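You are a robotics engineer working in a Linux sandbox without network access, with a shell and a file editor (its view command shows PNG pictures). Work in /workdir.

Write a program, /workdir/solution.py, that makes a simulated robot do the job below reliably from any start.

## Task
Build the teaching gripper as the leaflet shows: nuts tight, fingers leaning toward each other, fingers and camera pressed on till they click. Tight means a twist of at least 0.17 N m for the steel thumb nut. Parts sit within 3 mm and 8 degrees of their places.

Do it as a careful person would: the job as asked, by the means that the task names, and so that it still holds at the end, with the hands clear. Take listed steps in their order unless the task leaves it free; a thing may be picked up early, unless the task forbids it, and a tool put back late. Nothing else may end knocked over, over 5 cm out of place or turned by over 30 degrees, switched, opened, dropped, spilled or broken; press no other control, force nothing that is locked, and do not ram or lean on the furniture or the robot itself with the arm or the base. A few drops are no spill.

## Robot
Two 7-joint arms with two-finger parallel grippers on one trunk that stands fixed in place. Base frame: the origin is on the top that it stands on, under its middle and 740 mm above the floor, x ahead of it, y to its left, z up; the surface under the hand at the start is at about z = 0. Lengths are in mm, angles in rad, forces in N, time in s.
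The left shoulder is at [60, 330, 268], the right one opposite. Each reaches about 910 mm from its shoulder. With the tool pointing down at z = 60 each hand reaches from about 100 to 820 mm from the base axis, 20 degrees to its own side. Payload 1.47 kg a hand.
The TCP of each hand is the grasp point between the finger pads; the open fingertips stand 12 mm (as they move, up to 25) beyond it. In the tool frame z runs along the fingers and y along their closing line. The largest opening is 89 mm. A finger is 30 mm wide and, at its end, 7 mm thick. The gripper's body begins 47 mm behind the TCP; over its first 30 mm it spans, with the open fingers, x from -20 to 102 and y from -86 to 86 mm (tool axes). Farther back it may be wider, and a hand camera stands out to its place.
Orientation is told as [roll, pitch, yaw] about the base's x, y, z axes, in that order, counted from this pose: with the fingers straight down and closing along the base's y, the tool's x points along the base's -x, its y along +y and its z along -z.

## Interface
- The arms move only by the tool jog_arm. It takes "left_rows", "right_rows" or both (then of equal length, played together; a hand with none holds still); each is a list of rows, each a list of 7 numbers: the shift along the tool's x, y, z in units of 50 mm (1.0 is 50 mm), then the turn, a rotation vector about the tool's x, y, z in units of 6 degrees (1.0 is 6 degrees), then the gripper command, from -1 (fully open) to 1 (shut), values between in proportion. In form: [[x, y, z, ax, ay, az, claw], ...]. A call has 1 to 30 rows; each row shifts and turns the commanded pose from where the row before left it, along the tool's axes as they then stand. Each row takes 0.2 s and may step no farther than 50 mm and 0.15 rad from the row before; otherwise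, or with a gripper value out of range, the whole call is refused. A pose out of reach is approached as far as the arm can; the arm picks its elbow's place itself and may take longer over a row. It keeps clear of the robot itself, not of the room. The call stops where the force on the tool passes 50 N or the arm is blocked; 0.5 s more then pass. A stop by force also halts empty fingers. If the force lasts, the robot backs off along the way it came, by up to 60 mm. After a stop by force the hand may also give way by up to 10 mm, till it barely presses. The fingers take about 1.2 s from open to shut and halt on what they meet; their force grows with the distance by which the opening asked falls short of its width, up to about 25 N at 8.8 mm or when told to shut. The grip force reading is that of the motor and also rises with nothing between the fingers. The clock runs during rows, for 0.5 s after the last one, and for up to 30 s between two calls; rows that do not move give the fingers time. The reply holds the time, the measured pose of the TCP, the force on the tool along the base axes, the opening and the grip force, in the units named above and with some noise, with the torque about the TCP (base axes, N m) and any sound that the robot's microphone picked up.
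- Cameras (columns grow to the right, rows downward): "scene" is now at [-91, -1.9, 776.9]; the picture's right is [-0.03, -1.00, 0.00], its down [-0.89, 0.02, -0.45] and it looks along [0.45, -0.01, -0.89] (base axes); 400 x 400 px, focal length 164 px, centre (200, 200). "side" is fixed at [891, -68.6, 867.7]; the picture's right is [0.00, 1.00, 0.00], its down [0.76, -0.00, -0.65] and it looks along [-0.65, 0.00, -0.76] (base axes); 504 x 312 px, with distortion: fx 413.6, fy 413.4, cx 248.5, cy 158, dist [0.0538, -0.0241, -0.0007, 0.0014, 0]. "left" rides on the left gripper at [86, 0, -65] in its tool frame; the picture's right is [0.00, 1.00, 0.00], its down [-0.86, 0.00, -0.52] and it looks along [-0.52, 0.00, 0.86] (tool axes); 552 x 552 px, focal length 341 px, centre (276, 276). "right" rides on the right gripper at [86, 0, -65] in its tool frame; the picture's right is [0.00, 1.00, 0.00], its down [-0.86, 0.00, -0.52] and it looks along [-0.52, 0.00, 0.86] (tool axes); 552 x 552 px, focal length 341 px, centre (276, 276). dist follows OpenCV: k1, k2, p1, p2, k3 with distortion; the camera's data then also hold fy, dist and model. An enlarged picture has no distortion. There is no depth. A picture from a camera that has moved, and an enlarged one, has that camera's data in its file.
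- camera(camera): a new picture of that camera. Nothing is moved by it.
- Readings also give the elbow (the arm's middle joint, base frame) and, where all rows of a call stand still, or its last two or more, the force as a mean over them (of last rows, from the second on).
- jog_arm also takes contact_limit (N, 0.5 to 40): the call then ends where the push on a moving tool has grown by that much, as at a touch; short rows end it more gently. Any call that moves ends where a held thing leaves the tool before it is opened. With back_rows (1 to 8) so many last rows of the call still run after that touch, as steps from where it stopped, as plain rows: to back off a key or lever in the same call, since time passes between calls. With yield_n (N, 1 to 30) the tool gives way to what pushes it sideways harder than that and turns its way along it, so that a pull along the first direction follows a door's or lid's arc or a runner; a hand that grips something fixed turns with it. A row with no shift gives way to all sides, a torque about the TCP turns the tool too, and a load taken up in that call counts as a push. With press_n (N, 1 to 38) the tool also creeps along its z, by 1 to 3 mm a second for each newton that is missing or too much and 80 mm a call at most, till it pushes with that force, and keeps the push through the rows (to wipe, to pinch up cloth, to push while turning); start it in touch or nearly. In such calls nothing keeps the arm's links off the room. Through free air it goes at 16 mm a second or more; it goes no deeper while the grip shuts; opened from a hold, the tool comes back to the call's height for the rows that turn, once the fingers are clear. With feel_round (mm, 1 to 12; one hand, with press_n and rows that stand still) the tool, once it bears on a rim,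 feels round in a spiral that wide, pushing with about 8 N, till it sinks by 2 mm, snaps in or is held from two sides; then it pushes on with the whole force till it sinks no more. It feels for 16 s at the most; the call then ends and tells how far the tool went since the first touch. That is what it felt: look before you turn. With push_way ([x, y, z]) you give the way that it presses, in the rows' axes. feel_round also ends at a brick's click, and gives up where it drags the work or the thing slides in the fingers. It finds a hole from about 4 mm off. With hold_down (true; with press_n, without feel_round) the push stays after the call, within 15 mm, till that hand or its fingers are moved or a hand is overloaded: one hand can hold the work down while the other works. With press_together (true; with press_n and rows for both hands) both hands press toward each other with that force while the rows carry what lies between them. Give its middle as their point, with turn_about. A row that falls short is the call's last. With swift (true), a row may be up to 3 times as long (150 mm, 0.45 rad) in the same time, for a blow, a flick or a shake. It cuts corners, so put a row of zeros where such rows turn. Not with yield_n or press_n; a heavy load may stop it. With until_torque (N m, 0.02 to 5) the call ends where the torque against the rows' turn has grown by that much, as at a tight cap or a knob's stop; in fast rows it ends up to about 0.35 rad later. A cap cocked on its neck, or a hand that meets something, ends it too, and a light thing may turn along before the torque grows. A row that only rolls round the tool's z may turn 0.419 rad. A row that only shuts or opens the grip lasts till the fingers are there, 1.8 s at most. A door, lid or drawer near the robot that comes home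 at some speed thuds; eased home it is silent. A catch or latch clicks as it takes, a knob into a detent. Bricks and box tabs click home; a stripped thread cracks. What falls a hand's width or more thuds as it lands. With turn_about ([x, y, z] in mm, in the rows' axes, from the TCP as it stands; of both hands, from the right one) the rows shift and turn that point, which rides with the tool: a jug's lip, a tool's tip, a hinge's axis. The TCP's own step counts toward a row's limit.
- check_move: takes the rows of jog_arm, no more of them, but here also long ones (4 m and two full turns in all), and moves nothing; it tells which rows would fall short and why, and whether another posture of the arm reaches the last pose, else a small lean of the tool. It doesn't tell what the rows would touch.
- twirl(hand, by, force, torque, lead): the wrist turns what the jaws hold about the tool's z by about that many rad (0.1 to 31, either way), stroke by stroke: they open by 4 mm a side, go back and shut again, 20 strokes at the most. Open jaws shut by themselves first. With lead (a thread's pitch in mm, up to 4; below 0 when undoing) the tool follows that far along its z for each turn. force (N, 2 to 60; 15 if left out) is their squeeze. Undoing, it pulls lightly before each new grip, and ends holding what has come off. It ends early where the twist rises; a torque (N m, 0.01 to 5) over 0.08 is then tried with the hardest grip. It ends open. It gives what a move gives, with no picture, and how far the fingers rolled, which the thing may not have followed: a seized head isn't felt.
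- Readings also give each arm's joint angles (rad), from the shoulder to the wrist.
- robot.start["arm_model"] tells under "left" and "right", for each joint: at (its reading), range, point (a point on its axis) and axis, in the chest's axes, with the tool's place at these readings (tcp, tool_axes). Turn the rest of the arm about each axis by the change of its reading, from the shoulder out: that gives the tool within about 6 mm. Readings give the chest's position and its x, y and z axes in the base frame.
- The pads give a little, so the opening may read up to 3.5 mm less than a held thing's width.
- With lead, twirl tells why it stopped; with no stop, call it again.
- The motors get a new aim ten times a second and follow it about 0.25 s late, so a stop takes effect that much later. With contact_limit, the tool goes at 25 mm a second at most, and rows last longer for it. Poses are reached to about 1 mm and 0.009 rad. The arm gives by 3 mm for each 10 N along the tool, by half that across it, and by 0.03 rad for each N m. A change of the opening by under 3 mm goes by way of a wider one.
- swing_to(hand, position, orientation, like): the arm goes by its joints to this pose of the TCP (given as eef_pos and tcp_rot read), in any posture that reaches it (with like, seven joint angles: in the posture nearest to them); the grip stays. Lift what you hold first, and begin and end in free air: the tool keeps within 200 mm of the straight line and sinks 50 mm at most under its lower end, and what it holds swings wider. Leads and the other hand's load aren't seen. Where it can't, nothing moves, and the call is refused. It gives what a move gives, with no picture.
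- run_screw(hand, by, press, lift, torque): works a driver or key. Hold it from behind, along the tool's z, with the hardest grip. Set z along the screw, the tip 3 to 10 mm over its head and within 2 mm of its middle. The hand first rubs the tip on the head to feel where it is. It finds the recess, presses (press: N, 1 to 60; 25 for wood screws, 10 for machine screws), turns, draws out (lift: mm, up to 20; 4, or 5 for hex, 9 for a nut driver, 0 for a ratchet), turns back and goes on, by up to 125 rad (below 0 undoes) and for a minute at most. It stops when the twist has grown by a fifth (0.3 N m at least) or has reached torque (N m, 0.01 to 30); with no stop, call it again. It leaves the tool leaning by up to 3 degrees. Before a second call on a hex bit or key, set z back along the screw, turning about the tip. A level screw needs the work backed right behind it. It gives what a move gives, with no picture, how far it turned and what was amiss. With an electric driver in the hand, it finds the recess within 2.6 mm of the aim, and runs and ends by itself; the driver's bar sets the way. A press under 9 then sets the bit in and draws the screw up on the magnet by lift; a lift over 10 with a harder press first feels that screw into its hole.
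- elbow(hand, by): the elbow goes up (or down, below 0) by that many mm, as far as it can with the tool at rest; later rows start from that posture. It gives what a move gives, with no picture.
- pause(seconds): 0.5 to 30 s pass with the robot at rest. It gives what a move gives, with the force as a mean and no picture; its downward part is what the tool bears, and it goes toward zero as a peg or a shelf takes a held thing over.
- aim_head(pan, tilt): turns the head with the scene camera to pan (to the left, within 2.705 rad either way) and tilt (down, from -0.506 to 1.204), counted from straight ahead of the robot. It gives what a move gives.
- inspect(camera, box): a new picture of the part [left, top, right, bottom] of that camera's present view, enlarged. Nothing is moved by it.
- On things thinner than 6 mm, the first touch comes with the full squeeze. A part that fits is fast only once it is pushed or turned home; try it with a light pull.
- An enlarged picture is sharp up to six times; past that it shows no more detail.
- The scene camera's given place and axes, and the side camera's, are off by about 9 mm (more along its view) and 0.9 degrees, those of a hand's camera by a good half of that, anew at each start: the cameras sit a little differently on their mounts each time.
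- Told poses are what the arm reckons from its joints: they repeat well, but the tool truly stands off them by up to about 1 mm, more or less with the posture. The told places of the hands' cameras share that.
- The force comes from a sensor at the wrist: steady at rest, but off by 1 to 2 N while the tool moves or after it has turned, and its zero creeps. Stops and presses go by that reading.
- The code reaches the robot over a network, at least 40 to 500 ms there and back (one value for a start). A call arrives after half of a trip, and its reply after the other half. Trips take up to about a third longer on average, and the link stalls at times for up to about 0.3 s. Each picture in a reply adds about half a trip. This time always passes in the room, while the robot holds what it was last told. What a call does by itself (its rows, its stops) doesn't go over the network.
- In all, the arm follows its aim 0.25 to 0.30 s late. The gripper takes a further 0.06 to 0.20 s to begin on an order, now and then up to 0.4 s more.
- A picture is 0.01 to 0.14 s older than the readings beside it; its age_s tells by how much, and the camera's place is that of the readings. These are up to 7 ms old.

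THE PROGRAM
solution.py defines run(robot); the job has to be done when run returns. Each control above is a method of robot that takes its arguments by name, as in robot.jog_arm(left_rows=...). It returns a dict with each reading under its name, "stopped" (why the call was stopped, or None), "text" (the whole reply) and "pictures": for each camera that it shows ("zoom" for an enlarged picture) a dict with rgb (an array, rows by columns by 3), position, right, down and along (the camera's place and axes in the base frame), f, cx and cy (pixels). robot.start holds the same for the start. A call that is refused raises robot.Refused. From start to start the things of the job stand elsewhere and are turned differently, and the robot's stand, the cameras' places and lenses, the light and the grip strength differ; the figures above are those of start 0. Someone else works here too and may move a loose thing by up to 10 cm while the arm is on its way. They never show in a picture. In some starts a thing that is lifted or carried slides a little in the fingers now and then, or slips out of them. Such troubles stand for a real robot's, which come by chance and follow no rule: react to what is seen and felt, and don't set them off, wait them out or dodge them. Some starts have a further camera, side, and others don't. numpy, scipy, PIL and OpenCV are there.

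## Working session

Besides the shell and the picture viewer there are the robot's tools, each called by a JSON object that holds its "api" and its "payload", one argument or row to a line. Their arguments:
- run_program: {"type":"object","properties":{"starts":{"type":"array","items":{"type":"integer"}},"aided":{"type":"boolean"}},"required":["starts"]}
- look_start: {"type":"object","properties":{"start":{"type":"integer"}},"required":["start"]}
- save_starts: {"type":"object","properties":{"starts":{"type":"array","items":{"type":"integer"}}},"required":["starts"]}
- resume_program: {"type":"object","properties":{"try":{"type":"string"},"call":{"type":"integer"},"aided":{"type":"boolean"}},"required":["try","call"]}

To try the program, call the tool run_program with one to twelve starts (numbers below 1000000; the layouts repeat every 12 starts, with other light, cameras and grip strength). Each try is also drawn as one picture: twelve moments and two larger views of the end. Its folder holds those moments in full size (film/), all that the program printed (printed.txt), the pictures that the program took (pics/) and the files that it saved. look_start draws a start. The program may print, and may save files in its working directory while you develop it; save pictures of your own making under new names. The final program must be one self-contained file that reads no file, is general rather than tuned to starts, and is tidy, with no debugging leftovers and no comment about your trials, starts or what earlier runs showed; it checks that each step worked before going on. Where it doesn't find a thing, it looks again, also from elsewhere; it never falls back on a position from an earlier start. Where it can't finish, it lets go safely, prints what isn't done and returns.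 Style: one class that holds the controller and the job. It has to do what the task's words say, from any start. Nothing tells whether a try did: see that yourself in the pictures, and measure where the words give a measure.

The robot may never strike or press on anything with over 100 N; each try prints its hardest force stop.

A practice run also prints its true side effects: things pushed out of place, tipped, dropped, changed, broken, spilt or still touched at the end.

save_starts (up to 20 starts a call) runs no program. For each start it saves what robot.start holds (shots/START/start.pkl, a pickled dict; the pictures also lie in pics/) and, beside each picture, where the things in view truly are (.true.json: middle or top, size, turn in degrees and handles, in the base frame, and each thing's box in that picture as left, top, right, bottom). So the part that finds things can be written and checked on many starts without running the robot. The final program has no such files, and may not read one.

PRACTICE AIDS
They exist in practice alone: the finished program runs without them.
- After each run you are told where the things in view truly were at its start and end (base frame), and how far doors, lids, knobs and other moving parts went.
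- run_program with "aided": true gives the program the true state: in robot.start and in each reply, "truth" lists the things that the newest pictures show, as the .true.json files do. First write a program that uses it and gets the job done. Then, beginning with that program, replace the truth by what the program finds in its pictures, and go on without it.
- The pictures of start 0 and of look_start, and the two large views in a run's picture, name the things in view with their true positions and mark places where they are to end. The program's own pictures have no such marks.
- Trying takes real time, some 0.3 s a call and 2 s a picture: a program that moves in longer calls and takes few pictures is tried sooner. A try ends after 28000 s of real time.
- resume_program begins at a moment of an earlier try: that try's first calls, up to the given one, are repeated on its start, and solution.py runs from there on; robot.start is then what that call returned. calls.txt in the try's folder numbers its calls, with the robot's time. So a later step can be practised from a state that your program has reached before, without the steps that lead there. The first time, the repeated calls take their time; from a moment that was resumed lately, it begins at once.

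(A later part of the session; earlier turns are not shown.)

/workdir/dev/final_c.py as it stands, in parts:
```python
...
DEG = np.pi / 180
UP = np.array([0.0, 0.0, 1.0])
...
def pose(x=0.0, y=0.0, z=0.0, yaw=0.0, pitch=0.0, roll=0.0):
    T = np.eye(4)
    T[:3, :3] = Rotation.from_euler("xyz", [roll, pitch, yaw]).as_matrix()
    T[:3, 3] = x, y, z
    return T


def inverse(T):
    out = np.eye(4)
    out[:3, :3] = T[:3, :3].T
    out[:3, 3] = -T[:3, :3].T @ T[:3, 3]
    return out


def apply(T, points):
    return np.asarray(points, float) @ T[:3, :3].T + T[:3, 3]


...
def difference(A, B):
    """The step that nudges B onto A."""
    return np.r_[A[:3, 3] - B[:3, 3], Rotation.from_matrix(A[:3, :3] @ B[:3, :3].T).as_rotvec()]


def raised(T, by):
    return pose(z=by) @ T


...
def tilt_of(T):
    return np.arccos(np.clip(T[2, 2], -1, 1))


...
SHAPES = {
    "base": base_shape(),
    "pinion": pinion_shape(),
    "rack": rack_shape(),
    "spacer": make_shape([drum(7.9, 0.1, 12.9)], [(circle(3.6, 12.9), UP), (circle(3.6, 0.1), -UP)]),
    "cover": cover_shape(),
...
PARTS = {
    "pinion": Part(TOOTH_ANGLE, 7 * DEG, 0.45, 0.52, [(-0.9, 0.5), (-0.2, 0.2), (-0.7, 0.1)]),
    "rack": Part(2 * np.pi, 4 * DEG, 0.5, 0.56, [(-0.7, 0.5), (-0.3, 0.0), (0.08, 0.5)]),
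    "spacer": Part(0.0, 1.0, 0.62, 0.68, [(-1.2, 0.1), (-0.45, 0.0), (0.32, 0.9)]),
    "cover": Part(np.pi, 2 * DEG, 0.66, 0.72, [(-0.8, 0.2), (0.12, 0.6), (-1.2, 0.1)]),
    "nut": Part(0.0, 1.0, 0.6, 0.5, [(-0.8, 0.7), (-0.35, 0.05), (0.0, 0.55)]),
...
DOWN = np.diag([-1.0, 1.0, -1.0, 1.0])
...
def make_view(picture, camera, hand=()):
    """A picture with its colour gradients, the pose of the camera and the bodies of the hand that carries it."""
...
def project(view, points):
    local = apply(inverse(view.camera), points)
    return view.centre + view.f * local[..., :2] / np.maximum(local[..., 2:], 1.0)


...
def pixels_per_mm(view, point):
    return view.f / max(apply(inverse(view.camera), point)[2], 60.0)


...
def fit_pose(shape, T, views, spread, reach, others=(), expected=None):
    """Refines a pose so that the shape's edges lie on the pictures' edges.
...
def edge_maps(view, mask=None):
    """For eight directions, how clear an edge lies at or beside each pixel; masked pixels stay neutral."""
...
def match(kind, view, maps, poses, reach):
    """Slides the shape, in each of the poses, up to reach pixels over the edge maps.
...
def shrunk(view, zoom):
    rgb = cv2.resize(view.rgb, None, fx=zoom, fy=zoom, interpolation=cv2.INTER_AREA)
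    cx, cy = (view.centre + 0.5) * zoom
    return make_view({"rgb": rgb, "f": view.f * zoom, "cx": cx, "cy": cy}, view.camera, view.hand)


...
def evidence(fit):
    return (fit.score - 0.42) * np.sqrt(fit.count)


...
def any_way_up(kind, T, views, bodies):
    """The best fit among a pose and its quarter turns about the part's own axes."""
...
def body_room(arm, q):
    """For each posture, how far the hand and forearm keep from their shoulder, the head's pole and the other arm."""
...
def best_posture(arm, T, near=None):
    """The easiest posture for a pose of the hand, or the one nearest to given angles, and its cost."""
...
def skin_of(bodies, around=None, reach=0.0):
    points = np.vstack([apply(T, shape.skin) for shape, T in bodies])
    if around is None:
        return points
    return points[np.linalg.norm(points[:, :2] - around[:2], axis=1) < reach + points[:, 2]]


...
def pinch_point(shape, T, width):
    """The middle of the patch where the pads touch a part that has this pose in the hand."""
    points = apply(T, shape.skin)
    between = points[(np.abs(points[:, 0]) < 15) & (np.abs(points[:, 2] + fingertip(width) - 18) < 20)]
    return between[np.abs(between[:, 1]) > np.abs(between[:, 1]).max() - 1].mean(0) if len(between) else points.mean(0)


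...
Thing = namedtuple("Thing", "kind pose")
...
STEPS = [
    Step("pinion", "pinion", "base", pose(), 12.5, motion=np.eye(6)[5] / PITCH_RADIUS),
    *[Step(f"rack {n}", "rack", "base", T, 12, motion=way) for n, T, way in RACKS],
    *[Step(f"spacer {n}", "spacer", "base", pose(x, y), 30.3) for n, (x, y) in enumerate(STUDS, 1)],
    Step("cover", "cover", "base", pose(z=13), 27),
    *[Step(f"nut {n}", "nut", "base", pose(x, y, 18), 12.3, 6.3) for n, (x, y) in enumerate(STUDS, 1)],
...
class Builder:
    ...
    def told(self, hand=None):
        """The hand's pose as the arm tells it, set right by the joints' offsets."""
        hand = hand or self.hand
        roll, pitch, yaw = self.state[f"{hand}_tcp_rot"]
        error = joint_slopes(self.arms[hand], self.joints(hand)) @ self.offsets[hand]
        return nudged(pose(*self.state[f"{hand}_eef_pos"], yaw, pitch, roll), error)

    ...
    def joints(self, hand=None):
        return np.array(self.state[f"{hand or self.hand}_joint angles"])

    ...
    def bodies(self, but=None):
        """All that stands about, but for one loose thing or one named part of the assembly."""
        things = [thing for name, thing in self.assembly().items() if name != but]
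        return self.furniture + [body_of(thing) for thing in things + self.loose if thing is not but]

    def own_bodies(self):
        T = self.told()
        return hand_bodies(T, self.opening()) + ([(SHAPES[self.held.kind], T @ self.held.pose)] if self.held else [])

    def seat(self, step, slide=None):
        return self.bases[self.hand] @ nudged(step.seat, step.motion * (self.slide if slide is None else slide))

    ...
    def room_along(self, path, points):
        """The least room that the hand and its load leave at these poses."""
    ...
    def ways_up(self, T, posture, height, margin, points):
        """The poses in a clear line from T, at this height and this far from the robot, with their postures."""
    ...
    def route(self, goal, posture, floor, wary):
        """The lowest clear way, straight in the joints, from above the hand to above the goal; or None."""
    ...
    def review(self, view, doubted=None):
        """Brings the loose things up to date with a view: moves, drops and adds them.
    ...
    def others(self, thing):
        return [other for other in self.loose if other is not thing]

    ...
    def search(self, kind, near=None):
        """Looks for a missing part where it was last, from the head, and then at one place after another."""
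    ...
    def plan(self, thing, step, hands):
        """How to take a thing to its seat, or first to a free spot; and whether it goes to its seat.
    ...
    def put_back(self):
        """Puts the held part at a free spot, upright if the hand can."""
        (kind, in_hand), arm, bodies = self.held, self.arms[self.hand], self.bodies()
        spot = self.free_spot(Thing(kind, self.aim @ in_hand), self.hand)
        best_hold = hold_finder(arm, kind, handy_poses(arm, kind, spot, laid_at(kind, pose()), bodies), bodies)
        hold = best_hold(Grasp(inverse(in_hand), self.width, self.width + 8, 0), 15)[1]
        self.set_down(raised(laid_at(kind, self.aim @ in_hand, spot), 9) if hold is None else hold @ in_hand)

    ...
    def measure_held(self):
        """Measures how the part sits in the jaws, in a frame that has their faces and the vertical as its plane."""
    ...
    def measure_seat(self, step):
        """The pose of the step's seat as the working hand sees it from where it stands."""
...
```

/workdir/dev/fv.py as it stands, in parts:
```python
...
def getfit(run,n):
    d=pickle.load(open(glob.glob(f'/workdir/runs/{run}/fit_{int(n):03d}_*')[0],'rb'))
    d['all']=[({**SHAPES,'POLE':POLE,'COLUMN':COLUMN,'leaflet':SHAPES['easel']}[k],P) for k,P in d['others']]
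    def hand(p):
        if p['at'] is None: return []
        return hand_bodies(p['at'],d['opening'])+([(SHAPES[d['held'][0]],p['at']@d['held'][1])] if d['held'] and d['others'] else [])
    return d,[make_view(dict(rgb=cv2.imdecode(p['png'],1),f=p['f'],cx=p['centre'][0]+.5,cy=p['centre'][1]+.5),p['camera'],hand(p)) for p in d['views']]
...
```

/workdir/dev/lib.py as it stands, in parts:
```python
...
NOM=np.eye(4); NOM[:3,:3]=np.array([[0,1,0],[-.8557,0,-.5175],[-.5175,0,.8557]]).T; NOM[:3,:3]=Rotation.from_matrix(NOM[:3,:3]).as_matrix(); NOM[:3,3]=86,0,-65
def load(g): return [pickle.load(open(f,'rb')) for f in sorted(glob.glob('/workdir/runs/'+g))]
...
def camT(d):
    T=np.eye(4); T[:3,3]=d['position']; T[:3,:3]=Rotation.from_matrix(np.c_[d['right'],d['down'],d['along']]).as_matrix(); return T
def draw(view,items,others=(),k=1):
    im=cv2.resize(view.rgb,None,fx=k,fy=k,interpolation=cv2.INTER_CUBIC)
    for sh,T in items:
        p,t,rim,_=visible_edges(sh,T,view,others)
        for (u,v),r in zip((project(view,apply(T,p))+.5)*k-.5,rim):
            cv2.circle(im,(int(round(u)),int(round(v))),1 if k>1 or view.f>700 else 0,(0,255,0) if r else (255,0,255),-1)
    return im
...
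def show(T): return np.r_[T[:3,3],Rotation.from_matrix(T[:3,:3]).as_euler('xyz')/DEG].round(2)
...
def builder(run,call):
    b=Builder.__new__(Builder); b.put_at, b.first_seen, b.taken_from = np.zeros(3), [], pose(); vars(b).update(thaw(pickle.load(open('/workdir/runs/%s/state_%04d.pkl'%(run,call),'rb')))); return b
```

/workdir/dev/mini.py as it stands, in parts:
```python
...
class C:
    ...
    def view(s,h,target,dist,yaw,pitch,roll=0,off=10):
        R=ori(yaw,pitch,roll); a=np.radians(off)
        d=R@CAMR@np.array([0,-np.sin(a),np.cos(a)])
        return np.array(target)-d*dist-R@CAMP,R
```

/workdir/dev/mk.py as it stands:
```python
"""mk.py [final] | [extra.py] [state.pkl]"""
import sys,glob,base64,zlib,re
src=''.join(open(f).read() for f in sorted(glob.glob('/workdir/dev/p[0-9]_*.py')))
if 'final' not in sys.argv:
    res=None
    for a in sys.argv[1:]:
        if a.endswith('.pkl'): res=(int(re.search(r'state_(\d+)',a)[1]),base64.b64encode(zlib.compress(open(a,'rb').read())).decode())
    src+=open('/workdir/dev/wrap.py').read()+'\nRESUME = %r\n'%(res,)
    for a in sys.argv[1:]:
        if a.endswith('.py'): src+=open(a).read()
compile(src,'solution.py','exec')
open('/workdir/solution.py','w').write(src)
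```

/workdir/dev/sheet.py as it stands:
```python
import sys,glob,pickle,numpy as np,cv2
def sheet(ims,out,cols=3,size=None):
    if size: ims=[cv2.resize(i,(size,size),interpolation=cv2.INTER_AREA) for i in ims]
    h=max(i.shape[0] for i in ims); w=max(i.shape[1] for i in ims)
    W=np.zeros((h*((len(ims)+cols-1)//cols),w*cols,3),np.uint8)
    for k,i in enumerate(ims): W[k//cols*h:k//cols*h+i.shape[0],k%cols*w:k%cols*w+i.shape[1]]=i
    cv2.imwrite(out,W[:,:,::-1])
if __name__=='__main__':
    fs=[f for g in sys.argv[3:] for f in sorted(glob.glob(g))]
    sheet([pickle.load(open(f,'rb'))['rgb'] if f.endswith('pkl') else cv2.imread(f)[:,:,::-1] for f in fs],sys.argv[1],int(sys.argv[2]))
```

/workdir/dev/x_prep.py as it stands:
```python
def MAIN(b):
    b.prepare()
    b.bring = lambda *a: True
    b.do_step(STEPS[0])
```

```bash
cd /workdir/dev; sed -i 's/b.bring = /Builder.bring = /' x_prep.py; python mk.py x_prep.py; cat x_drop.py; cat t_drop.py; sed -n 92,192p p2_shapes.py
```

```text
_D = {"rng": None, "left": None, "done": set()}
def HOOK(b, kw):
    """dev only: opens the jaws once for each kind of part while it is carried"""
    key = b.hand + "_rows"; rows = kw[key]
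    if _D["rng"] is None: _D["rng"] = np.random.default_rng(int(abs(b.mounts["left"][0, 3]) * 1e6) % 99991)
    if KINDS is None: globals()["KINDS"] = set(_D["rng"].choice(list(PARTS), 3, replace=False))
    if not b.held or b.held.kind in _D["done"] or b.held.kind not in KINDS or len(kw) > 1:
        if not b.held: _D["left"] = None
        return kw
    if _D["left"] is None: _D["left"] = _D["rng"].uniform(40, 420)
    for i, row in enumerate(rows):
        _D["left"] -= 50 * np.linalg.norm(row[:3])
        if _D["left"] < 0:
            _D["done"].add(b.held.kind); _log("INJECT", b.held.kind)
            wide = 1 - 2 * min(b.width + 5, WIDEST) / WIDEST
            b.robot._r.jog_arm(**{key: rows[:i + 1] + [r[:6] + [wide] for r in (rows[i + 1:i + 4] or [[0.] * 6])][:29 - i]}); _N["call"] += 1
            b.robot._r.jog_arm(**{key: [[0.] * 6 + [wide]] * 2}); _N["call"] += 1
            _D["stop"] = True
            return {key: [[0.] * 6 + [1.]] * 2}
    return kw
_call = Builder.call
def _call2(self, control, **a):
    r = _call(self, control, **a)
    if _D.pop("stop", None): r = dict(r, stopped="the held thing left the tool")
    return r
Builder.call = _call2
KINDS = None
from lib import *
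import time,re
def cases(seed,count):
    rng=np.random.default_rng(seed)
    S=[]
    for d in sorted(glob.glob('/workdir/runs/017*'))+['/workdir/runs/019_start46']:
        if d.endswith('017_start46'): continue
        seen=set()
        for f in sorted(glob.glob(d+'/state_*.pkl')):
            c=int(f[-8:-4]); b=builder(d.split('/')[-1],c)
            n=len(b.built)
            if n<len(STEPS) and n not in seen: seen.add(n); S.append((d.split('/')[-1],c,n))
    for it in range(count):
        run,c,n=S[rng.integers(len(S))]; b=builder(run,c); step=STEPS[n]
        for a in b.arms.values(): a.barred.clear()
        things=sorted((t for t in b.loose if t.kind==step.kind),key=b.urgency,reverse=True)
        if not things: continue
        th=things[0]; b.loose=b.others(th); bodies=b.bodies()
        if th.kind=='cover': b.furniture.append((SHAPES['stand'],th.pose)); bodies=b.bodies()
        pts=skin_of(bodies); ways=ways_to_lie(th.kind)
        for _ in range(60):
            a=rng.uniform(0,2*np.pi); r=rng.exponential(50)
            st=pose() if rng.random()<.35 or not ways else ways[min(int(rng.exponential(2.5)),len(ways)-1)]
            T=laid_at(th.kind,pose(yaw=rng.uniform(0,6.28))@st,middle_of(th)[:2]+r*np.array([np.cos(a),np.sin(a)]))
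            if distance([(SHAPES[th.kind],T)],pts)>0.3 and distance(bodies,apply(T,SHAPES[th.kind].skin))>0.3: break
        else: continue
        new=Thing(th.kind,T); b.loose.append(new)
        yield it,run,c,b,step,new,distance([body_of(new)],pts,200)
if __name__=='__main__':
  for it,run,c,b,step,new,room in cases(int(sys.argv[1]),int(sys.argv[2])):
    m=middle_of(new); col=np.hypot(m[0]-60,abs(m[1])-330)
    if room>32 and col>130: continue
    t=time.time(); plan,direct=b.plan(new,step,SIDES)
    near=min([(distance([body_of(new)],skin_of([x]),200),k) for k,x in [(t.kind,body_of(t)) for t in b.others(new)+[b.assembly()['base']]]+[('fix%d'%i,x) for i,x in enumerate(b.furniture)]])
    print(it,run,c,step.name,m.round(),'up %.1f col %.0f near %.0f %s'%(new.pose[2,2],col,*near),'NOPLAN' if plan is None else '%s %s %.1f w%.0f'%(direct,plan.hand,plan.cost,plan.grasp.width),'%.0fs'%(time.time()-t),flush=True)
    "camera": Part(np.pi, 9 * DEG, 0.65, 0.66, [(-2.6, -0.3), (-0.25, 0.1), (-0.05, 0.45)]),
}


@functools.lru_cache(maxsize=None)
def symmetries(kind):
    """The motions that leave a part as it is."""
    turns = [pose(yaw=a) for a in np.arange(0, 2 * np.pi - 1e-3, PARTS[kind].symmetry or 15 * DEG)]
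    flip = pose(z=2 * SHAPES[kind].middle[2], roll=np.pi)
    return np.array(turns + [turn @ flip for turn in turns if kind in ("pinion", "spacer", "cover")])


def laid_at(kind, T, spot=(0, 0)):
    """The part's pose, shifted so that it touches the table with its middle over the spot."""
    shape = SHAPES[kind]
    return pose(*(spot - apply(T, shape.middle)[:2]), -lowest(shape, T)) @ T


def upright_stances(kind):
    part = PARTS[kind]
    return np.array([pose(z=z, yaw=a) for a in np.arange(0, part.symmetry + 1e-3, part.turn_step)
                     for z in ((0, 16) if kind == "cover" else (0,))])


@functools.lru_cache(maxsize=None)
def ways_to_lie(kind):
    """The poses, other than upright, in which a part can rest on a level plane with its middle over the origin."""
    shape = SHAPES[kind]
    sides, centre = ConvexHull(shape.corners).equations, shape.skin.mean(0)
    heights = -(sides[:, :3] @ centre + sides[:, 3])
    taken, ways = [-UP], []
    for side, height in sorted(zip(sides, heights), key=lambda pair: pair[1]):
        stable = (sides[:, :3] @ (centre + height * side[:3]) + sides[:, 3]).max() < 0.05 and height < 25
        if stable and (symmetries(kind)[:, :3, :3] @ side[:3] @ np.transpose(taken)).max() < np.cos(9 * DEG):
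            T = pose()
            T[:3, :3] = Rotation.align_vectors([-UP], [side[:3]])[0].as_matrix()
            taken.append(side[:3])
            ways.append(laid_at(kind, T))
    return ways


def all_stances(kind):
    turns = np.arange(0, 2 * np.pi, min(PARTS[kind].turn_step, 12 * DEG))
    return np.array([*upright_stances(kind), *[pose(yaw=a) @ T for T in ways_to_lie(kind) for a in turns]])


# ---------------------------------------------------------------- the robot's own shapes

DOWN = np.diag([-1.0, 1.0, -1.0, 1.0])
WIDEST = 88.8


def fingertip(opening):
    """How far the fingertips stand beyond the TCP; the jaws swing on links of 55 mm."""
    return np.sqrt(55 ** 2 - (opening / 2 - 9) ** 2) - 29.6


def rounded_plate(half_x, y0, y1, z0, z1, radius):
    middle, half_z = (z0 + z1) / 2, (z1 - z0) / 2
    return loft([[i * (half_x - radius + radius * np.cos(a)), y, middle + k * (half_z - radius + radius * np.sin(a))]
                 for i in (1, -1) for k in (1, -1) for a in np.linspace(0, np.pi / 2, 5) for y in (y0, y1)])


def hand_shape(solids, spacing):
    """A shape given in the tool's axes, in the hand's frame: that frame is upright when the fingers point down."""
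    return make_shape([moved(solid, DOWN) for solid in solids], spacing=spacing)


@functools.lru_cache(maxsize=None)
def jaws_shape(opening):
    jaw = [rounded_plate(15, 0.27, 2.12, -38.9, -1.5, 2), rounded_plate(16, 2.12, 7.07, -41.5, -1.35, 3),
           box(-8.5, 8.5, 6, 13.7, -45, -14.5)]
    return hand_shape([moved(solid, pose(yaw=side) @ pose(0, opening / 2, fingertip(opening)))
                       for solid in jaw for side in (0, np.pi)], 1.0)


@functools.lru_cache(maxsize=None)
def links_shape(opening):
    """The jaws' links, the gripper's body with the block on its back, and the wrist with its socket."""
    y, z = opening / 2, fingertip(opening)
    inner = [(y + 3, z - 40), (y + 17, z - 40), (y + 19, z - 47), (28, -78), (12, -78)]
    outer = [(y + 13, z - 38), (y + 34, z - 57), (y + 42, z - 74), (62, -98), (28, -98)]
    links = [loft([[i * half, side * a, b] for i in (1, -1) for a, b in outline])
             for outline, half in ((inner, 16.5), (outer, 12)) for side in (1, -1)]
    body = [loft(rectangle(21, 51, -47), rectangle(27, 54, -77), rectangle(35, 51, -115), rectangle(39, 44, -150)),
            box(-56, 0, -17, 17, -121, -84)]
    wrist = [drum(43, -240, -150, 12), box(-11, 11, 0, 54, -175, -152), drum(62, -385, -240, 12)]
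    return hand_shape(links + body + wrist, 3.0)


def hand_bodies(T, opening):
    return [(jaws_shape(round(opening)), T), (links_shape(round(opening)), T)]


HAND_CAMERA = hand_shape([loft(rectangle(18, 17, -60, x=92), rectangle(30, 17, -100, x=90),
                               rectangle(12, 9, -135, x=42))], 4.0)
COLUMN = make_shape([drum(65, 0, 12, 24), drum(56, 12, 170, 16), drum(70, 170, 340, 16)], spacing=3)
SHOULDER = make_shape([drum(125, 190, 345, 16)], spacing=6)
POLE = make_shape([drum(52, 0, 60, 16), box(-40, 30, -30, 30, 60, 600)], spacing=4)
```

{"api": "run_program", "payload": {
  "starts": [117],
  "aided": true
}}

```text
start 117: the program ran to its end; ended at 173 s after 72 calls; force stops 0; side effects: none; picture: runs/031_start117/film.png
truly, at the start (base frame, mm): brass pinion middle [160.0, 59.0, 6.0], turned -84.0 degrees; toothed rack middle [151.0, 246.0, 20.0], turned -82.0 degrees; toothed rack middle [340.0, 260.0, 20.0], turned -115.0 degrees; spacer middle [117.0, -92.0, 7.0], turned -126.0 degrees; spacer middle [185.0, -147.0, 7.0], turned -92.0 degrees; spacer middle [163.0, -43.0, 7.0], turned -101.0 degrees; spacer middle [386.0, -174.0, 7.0], turned -129.0 degrees; slotted cover middle [525.0, -286.0, 19.0], turned -85.0 degrees; rubber tip middle [262.0, 34.0, 12.0], turned -121.0 degrees; rubber tip middle [227.0, 105.0, 12.0], turned -132.0 degrees; steel thumb nut middle [204.0, -296.0, 8.0], turned -95.0 degrees; steel thumb nut middle [191.0, -343.0, 8.0], turned -107.0 degrees; steel thumb nut middle [398.0, -273.0, 8.0], turned -73.0 degrees; steel thumb nut middle [402.0, -355.0, 8.0], turned -126.0 degrees; gripper finger middle [387.0, 174.0, 34.0], turned -47.0 degrees; gripper finger middle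 [425.0, 265.0, 34.0], turned -106.0 degrees
truly, at the end (base frame, mm): brass pinion middle [160.0, 59.0, 6.0], turned -84.0 degrees; toothed rack middle [151.0, 246.0, 20.0], turned -82.0 degrees; toothed rack middle [340.0, 260.0, 20.0], turned -115.0 degrees; spacer middle [117.0, -92.0, 7.0], turned -126.0 degrees; spacer middle [185.0, -147.0, 7.0], turned -92.0 degrees; spacer middle [163.0, -43.0, 7.0], turned -101.0 degrees; spacer middle [386.0, -174.0, 7.0], turned -129.0 degrees; slotted cover middle [525.0, -286.0, 19.0], turned -85.0 degrees; rubber tip middle [262.0, 34.0, 12.0], turned -121.0 degrees; rubber tip middle [227.0, 105.0, 12.0], turned -132.0 degrees; steel thumb nut middle [204.0, -296.0, 8.0], turned -95.0 degrees; steel thumb nut middle [191.0, -343.0, 8.0], turned -107.0 degrees; steel thumb nut middle [398.0, -273.0, 8.0], turned -73.0 degrees; steel thumb nut middle [402.0, -355.0, 8.0], turned -126.0 degrees; gripper finger middle [387.0, 174.0, 34.0], turned -47.0 degrees; gripper finger middle [425.0, 265.0, 34.0], turned -106.0 degrees
undone: None
built 0 t 172.4 calls 72 cpu 46
```

```bash
cd /workdir/dev; cat > off.py <<'E'
from lib import *
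import json
from PIL import Image
def pic(run,n):
    f=f'/workdir/runs/{run}/pics/{n}.png'; j=json.load(open(f[:-4]+'.json')); j['rgb']=np.array(Image.open(f).convert('RGB')); return j
def stand(b,hand,j,opening):
    """sets the builder's readings to those of a picture"""
    T=camT(j)@inverse(NOM)@DOWN; q=best_posture(b.arms[hand],T)[0]
    b.hand=hand; b.state={f'{hand}_tcp_rot':Rotation.from_matrix(T[:3,:3]).as_euler('xyz'),f'{hand}_eef_pos':T[:3,3],f'{hand}_joint angles':q,f'{hand}_opening':opening}
    b.aim=b.told()
    return make_view(j,b.told()@b.mounts[hand],b.own_bodies())
E
cat > t_117.py <<'E'
from off import *
run='029_start117'
b=builder('031_start117',72); b.built={s.name:s for s in STEPS[:15]}
b.loose=[t for t in b.loose if t.kind=='camera']
v=stand(b,'right',pic(run,'625_right'),27); b.review(v); print([(t.kind,show(t.pose)) for t in b.loose])
th=b.loose[-1]; plan,d=b.plan(th,STEPS[15],['right']); print(plan.cost,show(plan.grasp.pose),plan.grasp.width,show(plan.pick),show(plan.place),d)
b.held=Thing('tip',inverse(plan.pick)@th.pose); b.width=17; b.loose=b.others(th); ims=[]
_h=held_fit
def held_fit(kind,e,p,view):
    s=fit_pose(SHAPES[kind],e,[view],[0.4,0.3,1,0.005,0.02,0.01],1.5); f=_h(kind,e,p,view)
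    print('exp',show(e),'\n steady',show(s.pose),s.score,s.count,'\n got',show(f.pose),f.score,f.count)
    ims.extend([draw(view._replace(rgb=np.uint8(255*(view.rgb/255)**.5)),[(SHAPES[kind],T)]) for T in (s.pose,f.pose)]); return f
import lib; lib.held_fit=held_fit
for n in ('640_zoom','644_zoom'):
    v=stand(b,'right',pic(run,n),16.8); print(show(b.told())); b.look=lambda **k:v; b.measure_held()
T=b.told()@b.held.pose; b.held=None
vs=[stand(b,'left',pic(run,n),27) for n in ('658_zoom','662_zoom','668_zoom')]
T=raised(T,133-apply(T,SHAPES['tip'].middle)[2])
f=any_way_up('tip',T,vs,b.bodies()); print(show(T),show(f.pose),f.score)
ims+=[draw(v,[(SHAPES['tip'],f.pose)]) for v in vs[:2]]
Image.fromarray(np.vstack([np.hstack([cv2.resize(i,(400,400),interpolation=cv2.INTER_AREA) for i in ims[k:k+3]]) for k in (0,3)])).save('/workdir/pics/a.png')
E
python t_117.py
```

```text
[('camera', array([395.55,  98.83,  -0.57,   0.03,  -0.02,  86.33])), ('tip', array([262.43,  35.37,  -0.4 ,   0.06,   0.03, 149.39]))]
3.53921827566562 [ -6.89   0.    31.06   0.   -22.     0.  ] 17 [256.5   38.92  30.66  -0.06 -22.03 -30.58] [ 337.1    37.28  151.91   -0.01  -21.99 -179.98] True
[ 337.29   36.73  190.68    0.08  -21.98 -179.74]
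exp [   6.88    0.    -31.06    0.     -0.02 -180.  ] 
 steady [   6.79   -0.03  -33.13    0.04    0.57 -179.91] 0.9427140158997627 44.0 
 got [   6.79   -0.03  -33.13    0.04    0.57 -179.91] 0.9427140158997627 44.0
[ 337.29   36.73  190.68    0.08  -21.98 -179.74]
exp [   6.79   -0.03  -33.13    0.04    0.57 -179.91] 
 steady [   6.76   -0.03  -33.12    0.04    0.56 -179.91] 0.9441007577634788 44.0 
 got [   6.76   -0.03  -33.12    0.04    0.56 -179.91] 0.9441007577634788 44.0
[330.52  36.68 121.    -0.03   0.56   0.37] [ 330.84   36.84  120.5    -0.21    1.24 -179.32] 0.7377644662473587
```

View /workdir/pics/a.png

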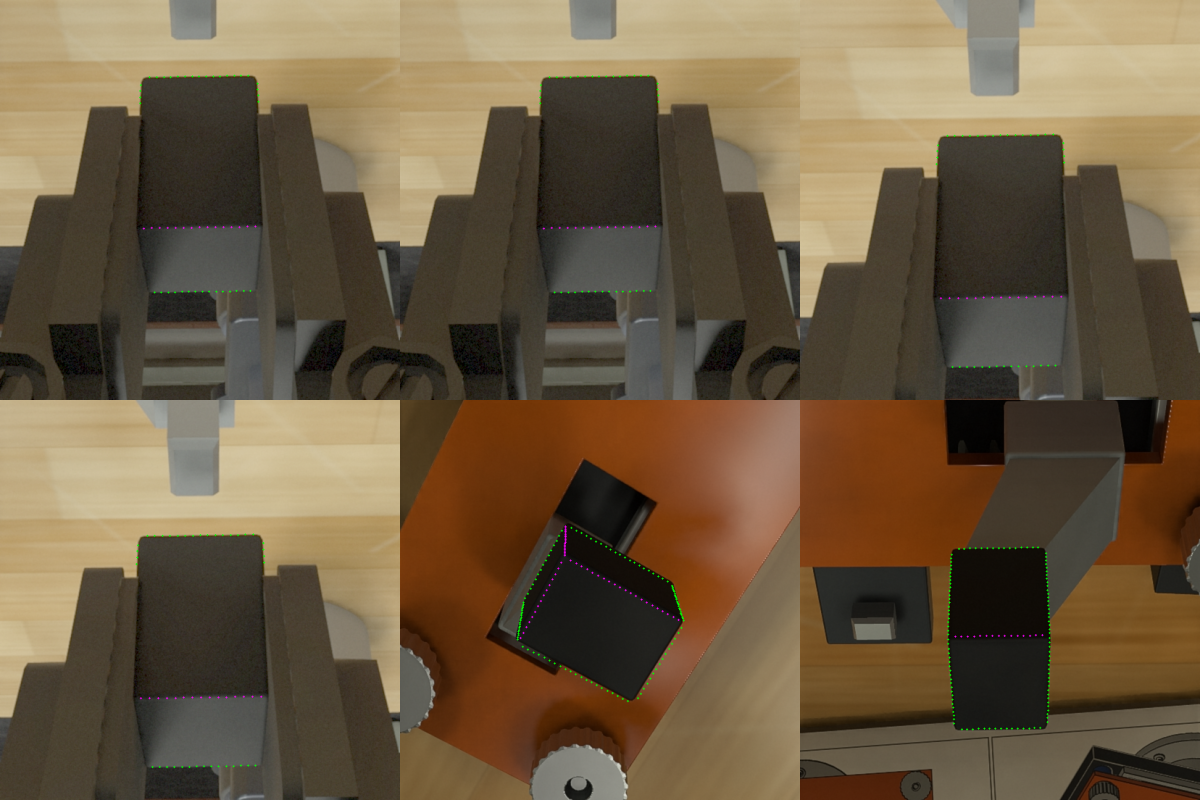

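```bash
cd /workdir/dev; cat > t_117b.py <<'E'
from off import *
run='029_start117'
b=builder('031_start117',72); b.built={s.name:s for s in STEPS[:14]}
b.loose=[t for t in b.loose if t.kind=='camera']; ims=[]
def scan(step,v,h=0):
    shape, others = SHAPES[step.kind], b.bodies(but=step.name)
    fits=[fit_pose(shape, raised(b.seat(step, s), h), [v], [1, 1.5, 0.5, 0.004, 0.004, 0.05],1.5, others) for s in range(-18,19,3)]
    for s,f in zip(range(-18,19,3),fits): print('  ',s,show(f.pose),'sc %.2f seen %.2f n %.0f ev %.2f'%(f.score,f.seen,f.count,evidence(f)))
    ims.append(draw(v,[(shape,max(fits,key=evidence).pose)],others))
v=stand(b,'right',pic(run,'603_zoom'),27); scan(STEPS[14],v)
b.built={s.name:s for s in STEPS[:15]}
b.held=Thing('tip',inverse(pose(-6.89,0,31.06,pitch=-22*DEG))); b.width=17
v=stand(b,'right',pic(run,'639_zoom'),16.8); scan(STEPS[13],v)
b.look=lambda **k:v; print(show(b.measure_seat(STEPS[15])),b.slide)
Image.fromarray(np.hstack([cv2.resize(i,(500,500),interpolation=cv2.INTER_AREA) for i in ims])).save('/workdir/pics/a.png')
E
python t_117b.py
```

```text
   -18 [330.48 -19.14 120.8    0.08  -0.01  -1.81] sc 0.19 seen 1.00 n 139 ev -2.69
   -15 [330.51 -19.16 120.81   0.07  -0.01  -1.79] sc 0.19 seen 1.00 n 139 ev -2.68
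   -12 [330.97 -24.7  120.52   0.01   0.06   1.38] sc 0.11 seen 0.82 n 107 ev -3.23
   -9 [330.98 -28.38 120.34   0.02   0.07   0.53] sc 0.20 seen 0.82 n 107 ev -2.26
   -6 [331.03 -30.68 120.36   0.01   0.07   0.41] sc 0.23 seen 1.00 n 122 ev -2.09
   -3 [330.87 -36.33 119.96   0.01   0.06   0.38] sc 0.98 seen 1.00 n 122 ev 6.16
   0 [330.87 -36.34 119.96  -0.01   0.06   0.4 ] sc 0.98 seen 1.00 n 122 ev 6.16
   3 [331.07 -39.69 120.3   -0.     0.06   0.35] sc 0.25 seen 1.00 n 122 ev -1.90
   6 [331.11 -43.19 120.38  -0.     0.08  -0.03] sc 0.20 seen 1.00 n 122 ev -2.47
   9 [331.01 -47.5  120.52  -0.     0.05  -1.98] sc 0.21 seen 0.82 n 107 ev -2.17
   12 [331.02 -48.15 120.52  -0.02   0.04  -1.4 ] sc 0.19 seen 0.82 n 107 ev -2.34
   15 [331.   -53.42 120.76  -0.12  -0.01   2.09] sc 0.29 seen 1.00 n 139 ev -1.53
   18 [330.98 -53.43 120.73  -0.14  -0.01   2.1 ] sc 0.29 seen 1.00 n 139 ev -1.53
   -18 [ 331.1    32.48   70.68   -0.01   -0.03 -179.49] sc 0.09 seen 1.00 n 300 ev -5.63
   -15 [ 331.06   36.8    70.61   -0.01   -0.08 -179.64] sc 0.14 seen 1.00 n 301 ev -4.94
   -12 [ 331.06   37.95   70.66   -0.     -0.05 -179.69] sc 0.14 seen 1.00 n 301 ev -4.89
   -9 [ 331.04   42.64   70.55    0.07   -0.1  -179.42] sc 0.19 seen 1.00 n 302 ev -4.00
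   -6 [ 331.05   42.72   70.56   -0.     -0.1  -179.44] sc 0.19 seen 1.00 n 302 ev -4.03
   -3 [330.95  50.75  70.66   0.04  -0.   179.99] sc 0.84 seen 1.00 n 311 ev 7.32
   0 [330.95  50.76  70.65   0.04   0.   179.98] sc 0.84 seen 1.00 n 310 ev 7.35
   3 [330.93  50.76  70.64   0.03   0.   179.98] sc 0.84 seen 1.00 n 310 ev 7.36
   6 [331.17  57.69  70.7    0.02  -0.02 179.23] sc 0.17 seen 0.95 n 292 ev -4.31
   9 [331.19  58.96  70.75  -0.08  -0.01 179.35] sc 0.20 seen 0.95 n 292 ev -3.82
   12 [331.19  62.43  70.63   0.01  -0.03 179.25] sc 0.14 seen 0.95 n 293 ev -4.71
   15 [331.13  65.55  70.56  -0.01  -0.05 179.95] sc 0.10 seen 0.94 n 293 ev -5.52
   18 [ 331.19   68.3    70.7     0.01   -0.01 -179.66] sc 0.12 seen 0.88 n 269 ev -4.92
[330.95  37.79 120.67   0.04  -0.01 179.99] 0.4740563055499507
```

View /workdir/pics/a.png

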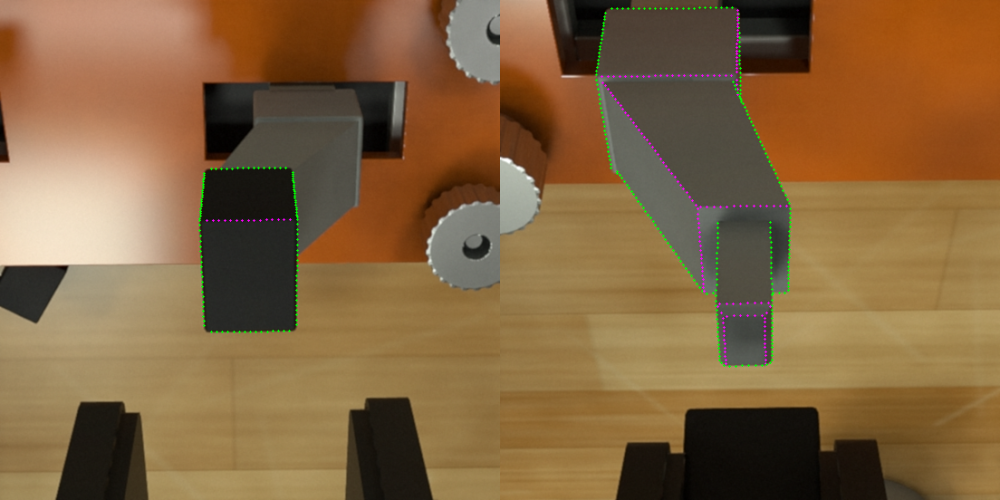

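```bash
cd /workdir/dev; cat > t_117c.py <<'E'
from off import *
run='029_start117'
b=builder('031_start117',72); b.width=17
for dx,dz in itertools.product((-.6,0,.6),(-1,0,.5,1,2)):
    b.held=Thing('tip',inverse(pose(-6.89+dx,0,31.06-dz,pitch=-22*DEG)))
    v=stand(b,'right',pic(run,'640_zoom'),16.8); b.look=lambda **k:v
    c0=project(v,apply(b.told()@b.held.pose,SHAPES['tip'].middle)); b.measure_held()
    print(dx,dz,c0.round(),show(b.told()@b.held.pose))
E
python t_117c.py; ls ../runs/*/fit_*held* | wc -l; ls t_*.py | tr '\n' ' '; cat fv.py | head -30
```

```text
-0.6 -1 [277. 268.] [ 330.25   36.69  157.45    0.04   -0.66 -179.64]
-0.6 0 [277. 276.] [ 330.28   36.69  157.46    0.04   -0.66 -179.64]
-0.6 0.5 [277. 281.] [ 335.57   36.72  150.37    0.07   34.73 -179.64]
-0.6 1 [277. 285.] [ 335.56   36.72  150.36    0.09   34.73 -179.63]
-0.6 2 [277. 294.] [ 335.57   36.72  150.37    0.07   34.74 -179.64]
0 -1 [277. 265.] [ 330.47   36.69  157.54    0.04   -0.56 -179.63]
0 0 [277. 274.] [ 330.5    36.69  157.55    0.03   -0.56 -179.63]
0 0.5 [277. 278.] [ 335.57   36.72  150.37    0.09   34.73 -179.63]
0 1 [277. 283.] [ 335.58   36.72  150.38    0.07   34.73 -179.64]
0 2 [277. 291.] [ 335.57   36.72  150.37    0.09   34.73 -179.63]
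0.6 -1 [277. 263.] [ 330.69   36.69  157.64    0.04   -0.47 -179.63]
0.6 0 [277. 271.] [ 330.72   36.68  157.65    0.04   -0.46 -179.64]
0.6 0.5 [277. 276.] [ 330.73   36.68  157.66    0.04   -0.46 -179.64]
0.6 1 [277. 280.] [ 335.59   36.72  150.39    0.07   34.72 -179.64]
0.6 2 [277. 289.] [ 335.58   36.72  150.38    0.07   34.72 -179.64]
1492
t_105.py t_105b.py t_117.py t_117b.py t_117c.py t_along.py t_bound.py t_cal.py t_cal2.py t_cam8.py t_chain.py t_col.py t_det.py t_drop.py t_gap.py t_move.py t_p.py t_plan.py t_sp.py t_sp2.py t_tilt.py t_tum.py """fv.py run n1 n2 ... : overlay of logged fits (RAW=1: no overlay, G=gamma)"""
from lib import *
def getfit(run,n):
    d=pickle.load(open(glob.glob(f'/workdir/runs/{run}/fit_{int(n):03d}_*')[0],'rb'))
    d['all']=[({**SHAPES,'POLE':POLE,'COLUMN':COLUMN,'leaflet':SHAPES['easel']}[k],P) for k,P in d['others']]
    def hand(p):
        if p['at'] is None: return []
        return hand_bodies(p['at'],d['opening'])+([(SHAPES[d['held'][0]],p['at']@d['held'][1])] if d['held'] and d['others'] else [])
    return d,[make_view(dict(rgb=cv2.imdecode(p['png'],1),f=p['f'],cx=p['centre'][0]+.5,cy=p['centre'][1]+.5),p['camera'],hand(p)) for p in d['views']]
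def gam(v): return v._replace(rgb=np.uint8(255*(v.rgb/255)**float(os.environ.get('G',1))))
if __name__=='__main__':
    ims=[]; run=None
    for a in sys.argv[1:]:
        if '_' in a: run=a; continue
        d,vs=getfit(run,a)
        for v in vs[:int(os.environ.get('V',9))]:
            im=draw(gam(v),[] if 'RAW' in os.environ else [(SHAPES[d['kind']],d['fit'])],d['all'])
            cv2.putText(im,f'{run.split("start")[1]}:{a} {d["kind"]}',(5,25),0,.9,(255,255,0),2); ims.append(im)
    sheet(ims,'/workdir/pics/a.png',min(int(os.environ.get('C',4)),len(ims)),int(os.environ.get('S',340)))
```

```bash
cd /workdir; python - <<'E'
import glob,re,numpy as np
n=0
for f in sorted(glob.glob('runs/0[12]*/log.txt')):
    if int(f[5:8])<13: continue
    for l in open(f):
        m=re.search(r'FIT(\d+) held_fit (\w+) .*sc ([\d.]+) seen ([\d.]+) n (\d+)\) moved \[(.*?)\] \[(.*?)\]',l)
        if m:
            n+=1; d=np.array(m[6].split(),float); a=np.array(m[7].split(),float)
            if np.abs(d).max()>1.6 or np.abs(a).max()>3: print(f[5:8]+f[14:-8],m[1],m[2],m[3],d.round(1),'%.0f'%a[1],end=' | ')
print(n)
E
```

```text
01424 36 rack 0.81 [-0.8  0.  -0.2] 4 | 01424 84 rack 0.81 [ 2.3 -0.1 -1. ] -12 | 01424 100 rack 0.78 [-0.5  0.  -1.1] 3 | 01424 110 rack 0.78 [-0.4 -0.  -1.1] 4 | 01426 31 rack 0.79 [-0.8 -0.  -1.1] 3 | 01426 105 finger 0.85 [-0.3 -0.  -3.7] 1 | 01634 16 rack 0.55 [-13.1  -0.1   0.5] 46 | 01634 17 rack 0.68 [ 2.9 -0.4 -3.3] -9 | 01637 69 nut 0.68 [-0.6  0.1 -2.1] -1 | 01639 122 nut 0.72 [ -3.3   0.  -10.4] 1 | 01740 25 rack 0.41 [ -6.4  -0.1 -13.2] 20 | 01740 28 rack 0.78 [ 4.2  0.  -7.9] -20 | 01740 54 cover 0.90 [-0.1 -0.  -6.3] -0 | 01740 97 finger 0.82 [-0.1 -0.2 -6. ] 3 | 01741 23 rack 0.78 [ 4.6  0.2 -0.5] -3 | 01741 62 nut 0.78 [-0.  -0.1 -1.7] 0 | 01741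 105 tip 0.96 [ 0.  -0.  -1.7] -0 | 01742 10 pinion 0.81 [-0.6 -0.1 -2.9] 3 | 01745 10 pinion 0.85 [-0.4  0.  -4.4] 1 | 01745 44 spacer 0.96 [ 0.6 -0.   1.8] 0 | 01745 49 cover 0.88 [ 0.2  0.  -4.5] 0 | 01746 10 pinion 0.84 [-0.7 -0.  -3.5] 3 | 01748 49 cover 0.93 [ 0.1 -0.1 -4.7] 0 | 01750 23 rack 0.50 [-16.1  -0.1 -21.8] 60 | 01750 24 rack 0.42 [-0.6 -0.   5.4] -1 | 01957 106 tip 0.96 [14.2 -0.  -0.8] -61 | 02066 95 finger 0.83 [-0.1 -0.  -3.6] -1 | 02067 108 tip 0.93 [-0.1  0.1 -2. ] 0 | 02068 34 rack 0.74 [-0.6 -0.  -1.2] 4 | 02071 24 rack 0.79 [ -0.9   0.1 -12.3] -0 | 02071 114 camera 0.81 [ 0.5 -0.1 -3.1] 0 | 02073 104 tip 0.93 [-0.4  0.  -2.5] -0 | 02073 115 camera 0.85 [ 0.1 -0.1 -2.6] -0 | 02174 112 tip 0.96 [ 0. -0. -2.] -0 | 02180 24 rack 0.36 [ -6.3   0.  -14.7] 23 | 02180 27 rack 0.83 [ 4.6  0.  -8.1] -23 | 02180 60 cover 0.91 [-0.2 -0.  -5.2] -0 | 02180 70 nut 0.69 [-0.1 -0.2 -1.7] -0 | 02187 98 finger 0.82 [-0.1 -0.  -3. ] 1 | 02187 115 camera 0.84 [-0.2 -0.  -3. ] -0 | 028105 5 rack 0.75 [-15.1  -0.3   2.9] 38 | 1265
```

```bash
cd /workdir/dev; cat > t_held.py <<'E'
from fv import *
import time
old=held_fit
def new(kind, expected, pivot, view, P=0.15):
    shape = SHAPES[kind]
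    def slipped(fall, turn):
        return pose(*(pivot - fall * UP), pitch=turn) @ pose(*-pivot) @ expected
    steady = fit_pose(shape, expected, [view], [0.4, 0.3, 1, 0.005, 0.02, 0.01], 1.5)
    if steady.score > PARTS[kind].close_score + 0.15:
        return steady
    falls = np.arange(-6, 16, 1.5)
    slips = list(itertools.product(falls, np.arange(-70, 71, 3.5) * DEG))
    small = shrunk(view, min(1.0, 1.5 / pixels_per_mm(view, expected[:3, 3])))
    scores, _ = match(kind, small, edge_maps(small), [slipped(*slip) for slip in slips], 0)
    slips = [slips[i] for i in np.argsort(-scores)[:16]] + [(fall, 0) for fall in falls]
    fits = [fit_pose(shape, slipped(fall, turn), [view], [0.4 + 4 * abs(turn), 0.3, 3, 0.01, 0.04, 0.01], 1.5) for fall, turn in slips]
    slid = max(fits, key=lambda fit: evidence(fit._replace(score=fit.score - P * tilt_of(inverse(expected) @ fit.pose))))
    return slid if slid.score > steady.score + 0.08 else steady
if __name__=='__main__':
  rng=np.random.default_rng(1)
  for kind in sys.argv[2:]:
    fs=[f for f in sorted(glob.glob(f'/workdir/runs/02[01]*/fit_*held_fit_{kind}.pkl'))]; rng.shuffle(fs)
    res={}
    for f in fs[:int(sys.argv[1])]:
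        d,(v,)=getfit(f.split('/')[-2],f.split('fit_')[1][:3]); T=d['fit']; level=d['views'][0]['at']
        if np.abs(difference(T,d['T'])).max()>1.5: continue
        pivot=apply(level,pinch_point(SHAPES[kind],inverse(level)@T,d['opening']))
        for name,fall,turn in (('fall',rng.uniform(1.5,8),rng.normal()*1.5*DEG),('turn',rng.uniform(0,5),rng.choice([-1,1])*rng.uniform(8,40)*DEG)):
            p=pivot+fall*UP; E=inverse(pose(*pivot,pitch=turn)@pose(*-p))@T
            for nm,fn in (('old',old),('new',new)):
                g=fn(kind,E,p,v); e=difference(g.pose,T); ok=np.abs(e[:2]).max()<1.0 and abs(e[4])<4*DEG
                res.setdefault((name,nm),[]).append(ok)
                if not ok and nm=='new' and name=='fall': print('   ',f.split('/')[-2],f.split('fit_')[1][:3],round(fall,1),e[:3].round(1),round(e[4]/DEG),round(g.score,2))
    print(kind,{k:'%d/%d'%(sum(v),len(v)) for k,v in res.items()},flush=True)
E
(python t_held.py 30 tip camera spacer nut > /tmp/h1.txt & python t_held.py 22 finger pinion rack cover > /tmp/h2.txt; wait); cat /tmp/h1.txt /tmp/h2.txt
```

```text
    021_start81 106 7.5 [14.6 -0.  -0.9] -61 0.96
tip {('fall', 'old'): '16/28', ('fall', 'new'): '27/28', ('turn', 'old'): '12/28', ('turn', 'new'): '17/28'}
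camera {('fall', 'old'): '19/19', ('fall', 'new'): '19/19', ('turn', 'old'): '19/19', ('turn', 'new'): '19/19'}
    020_start72 042 4.0 [-1.1  0.1  0.6] 0 0.93
spacer {('fall', 'old'): '28/30', ('fall', 'new'): '29/30', ('turn', 'old'): '29/30', ('turn', 'new'): '29/30'}
nut {('fall', 'old'): '30/30', ('fall', 'new'): '30/30', ('turn', 'old'): '29/30', ('turn', 'new'): '29/30'}
finger {('fall', 'old'): '22/22', ('fall', 'new'): '22/22', ('turn', 'old'): '22/22', ('turn', 'new'): '22/22'}
pinion {('fall', 'old'): '22/22', ('fall', 'new'): '22/22', ('turn', 'old'): '22/22', ('turn', 'new'): '22/22'}
    020_start66 033 4.9 [-6.7  0.1 -0.5] 24 0.77
rack {('fall', 'old'): '17/19', ('fall', 'new'): '18/19', ('turn', 'old'): '17/19', ('turn', 'new'): '17/19'}
cover {('fall', 'old'): '21/21', ('fall', 'new'): '21/21', ('turn', 'old'): '19/21', ('turn', 'new'): '19/21'}/workdir/dev/p3_vis.py:82: RuntimeWarning: Mean of empty slice.
  return points[keep], tangents[keep], rim[keep], keep.mean()
numpy/_core/_methods.py:144: RuntimeWarning: invalid value encountered in scalar divide
  ret = ret.dtype.type(ret / rcount)
```

```bash
cd /workdir/dev; cat > t_117d.py <<'E'
from off import *
def why(b,goal,toward):
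    arm=b.arms[b.hand]; posture=best_posture(arm,toward)[0]; pts=skin_of(b.bodies())
    print('goal',show(goal),'posture',posture,'room',b.room_along([goal],pts),'here',b.room_along([b.aim],pts),'q',b.joints(),body_room(arm,b.joints()))
    for h in (200,280,360): print(h,len(list(b.ways_up(b.aim,b.joints(),h,15,pts))),posture is not None and len(list(b.ways_up(goal,posture,h,15,pts))))
    print('route',b.route(goal,posture,125,False) is not None)
run='029_start117'
b=builder('031_start117',72); b.built={s.name:s for s in STEPS[:15]}; b.width=17
b.loose=[t for t in b.loose if t.kind=='camera']
b.held=Thing('tip',inverse(pose(-6.89,0,30.5,pitch=-22*DEG)))
v=stand(b,'right',pic(run,'640_zoom'),16.8); b.look=lambda **k:v; b.measure_held()
b.taken_from=pose(262.4,35.4,0,149.4*DEG-np.pi)
def sd(w):
    for st in (w,raised(b.taken_from,9)):
        g=st@inverse(b.held.pose); why(b,raised(g,40),g)
b.set_down=sd; b.put_back()
print('---- 114')
for f in sorted(glob.glob('/workdir/runs/021_start78/state_*.pkl')):
    b=builder('021_start78',int(f[-8:-4]))
    if len(b.built)==10: break
v=stand(b,'left',pic('029_start114','784_zoom'),24); print(show(b.aim),b.joints(),body_room(b.arms['left'],b.joints()))
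T=raised(b.aim,-49)@pose(z=75); print(show(T),best_posture(b.arms['left'],T),best_posture(b.arms['left'],raised(T,50)))
b.aim=T; g=pose(170,710,330,130*DEG); why(b,g,g)
E
python t_117d.py
```

```text
goal [ 218.54   45.04   95.54    0.08  -21.98 -179.74] posture [0.805 0.243 0.225 2.29  0.363 0.854 0.751] room -16.677104677013496 here 3.865226836917415 q [0.684 0.211 0.116 1.878 0.254 1.336 0.701] [196.756]
200 6 6
280 6 6
360 6 6
route False
goal [241.46  47.83  81.15   0.05 -56.7  -30.66] posture [ 1.235  0.573  0.321  2.061 -0.996  1.406 -0.401] room 10.095008256965087 here 3.865226836917415 q [0.684 0.211 0.116 1.878 0.254 1.336 0.701] [196.756]
200 6 0
280 6 0
360 6 0
route False
---- 114
[130.12 -39.8   75.94   4.37 -29.88  24.3 ] [ 0.387  0.604  1.314  2.262 -0.967  1.387 -0.401] [0.974]
[ 98.51 -60.34  91.78   4.37 -29.88  24.3 ] (array([ 0.493,  0.682,  1.335,  2.157, -0.957,  1.498, -0.351]), np.float64(3.7852875201000113)) (array([-0.162, -1.549,  1.374,  2.114,  0.927,  1.636, -1.903]), np.float64(3.6480164472789847))
goal [170. 710. 330.   0.   0. 130.] posture [-1.03  -0.291 -0.221  2.039 -0.064  1.387 -2.103] room 26 here -0.28368245403839154 q [ 0.387  0.604  1.314  2.262 -0.967  1.387 -0.401] [0.974]
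200 0 6
280 0 6
360 0 6
route False
```

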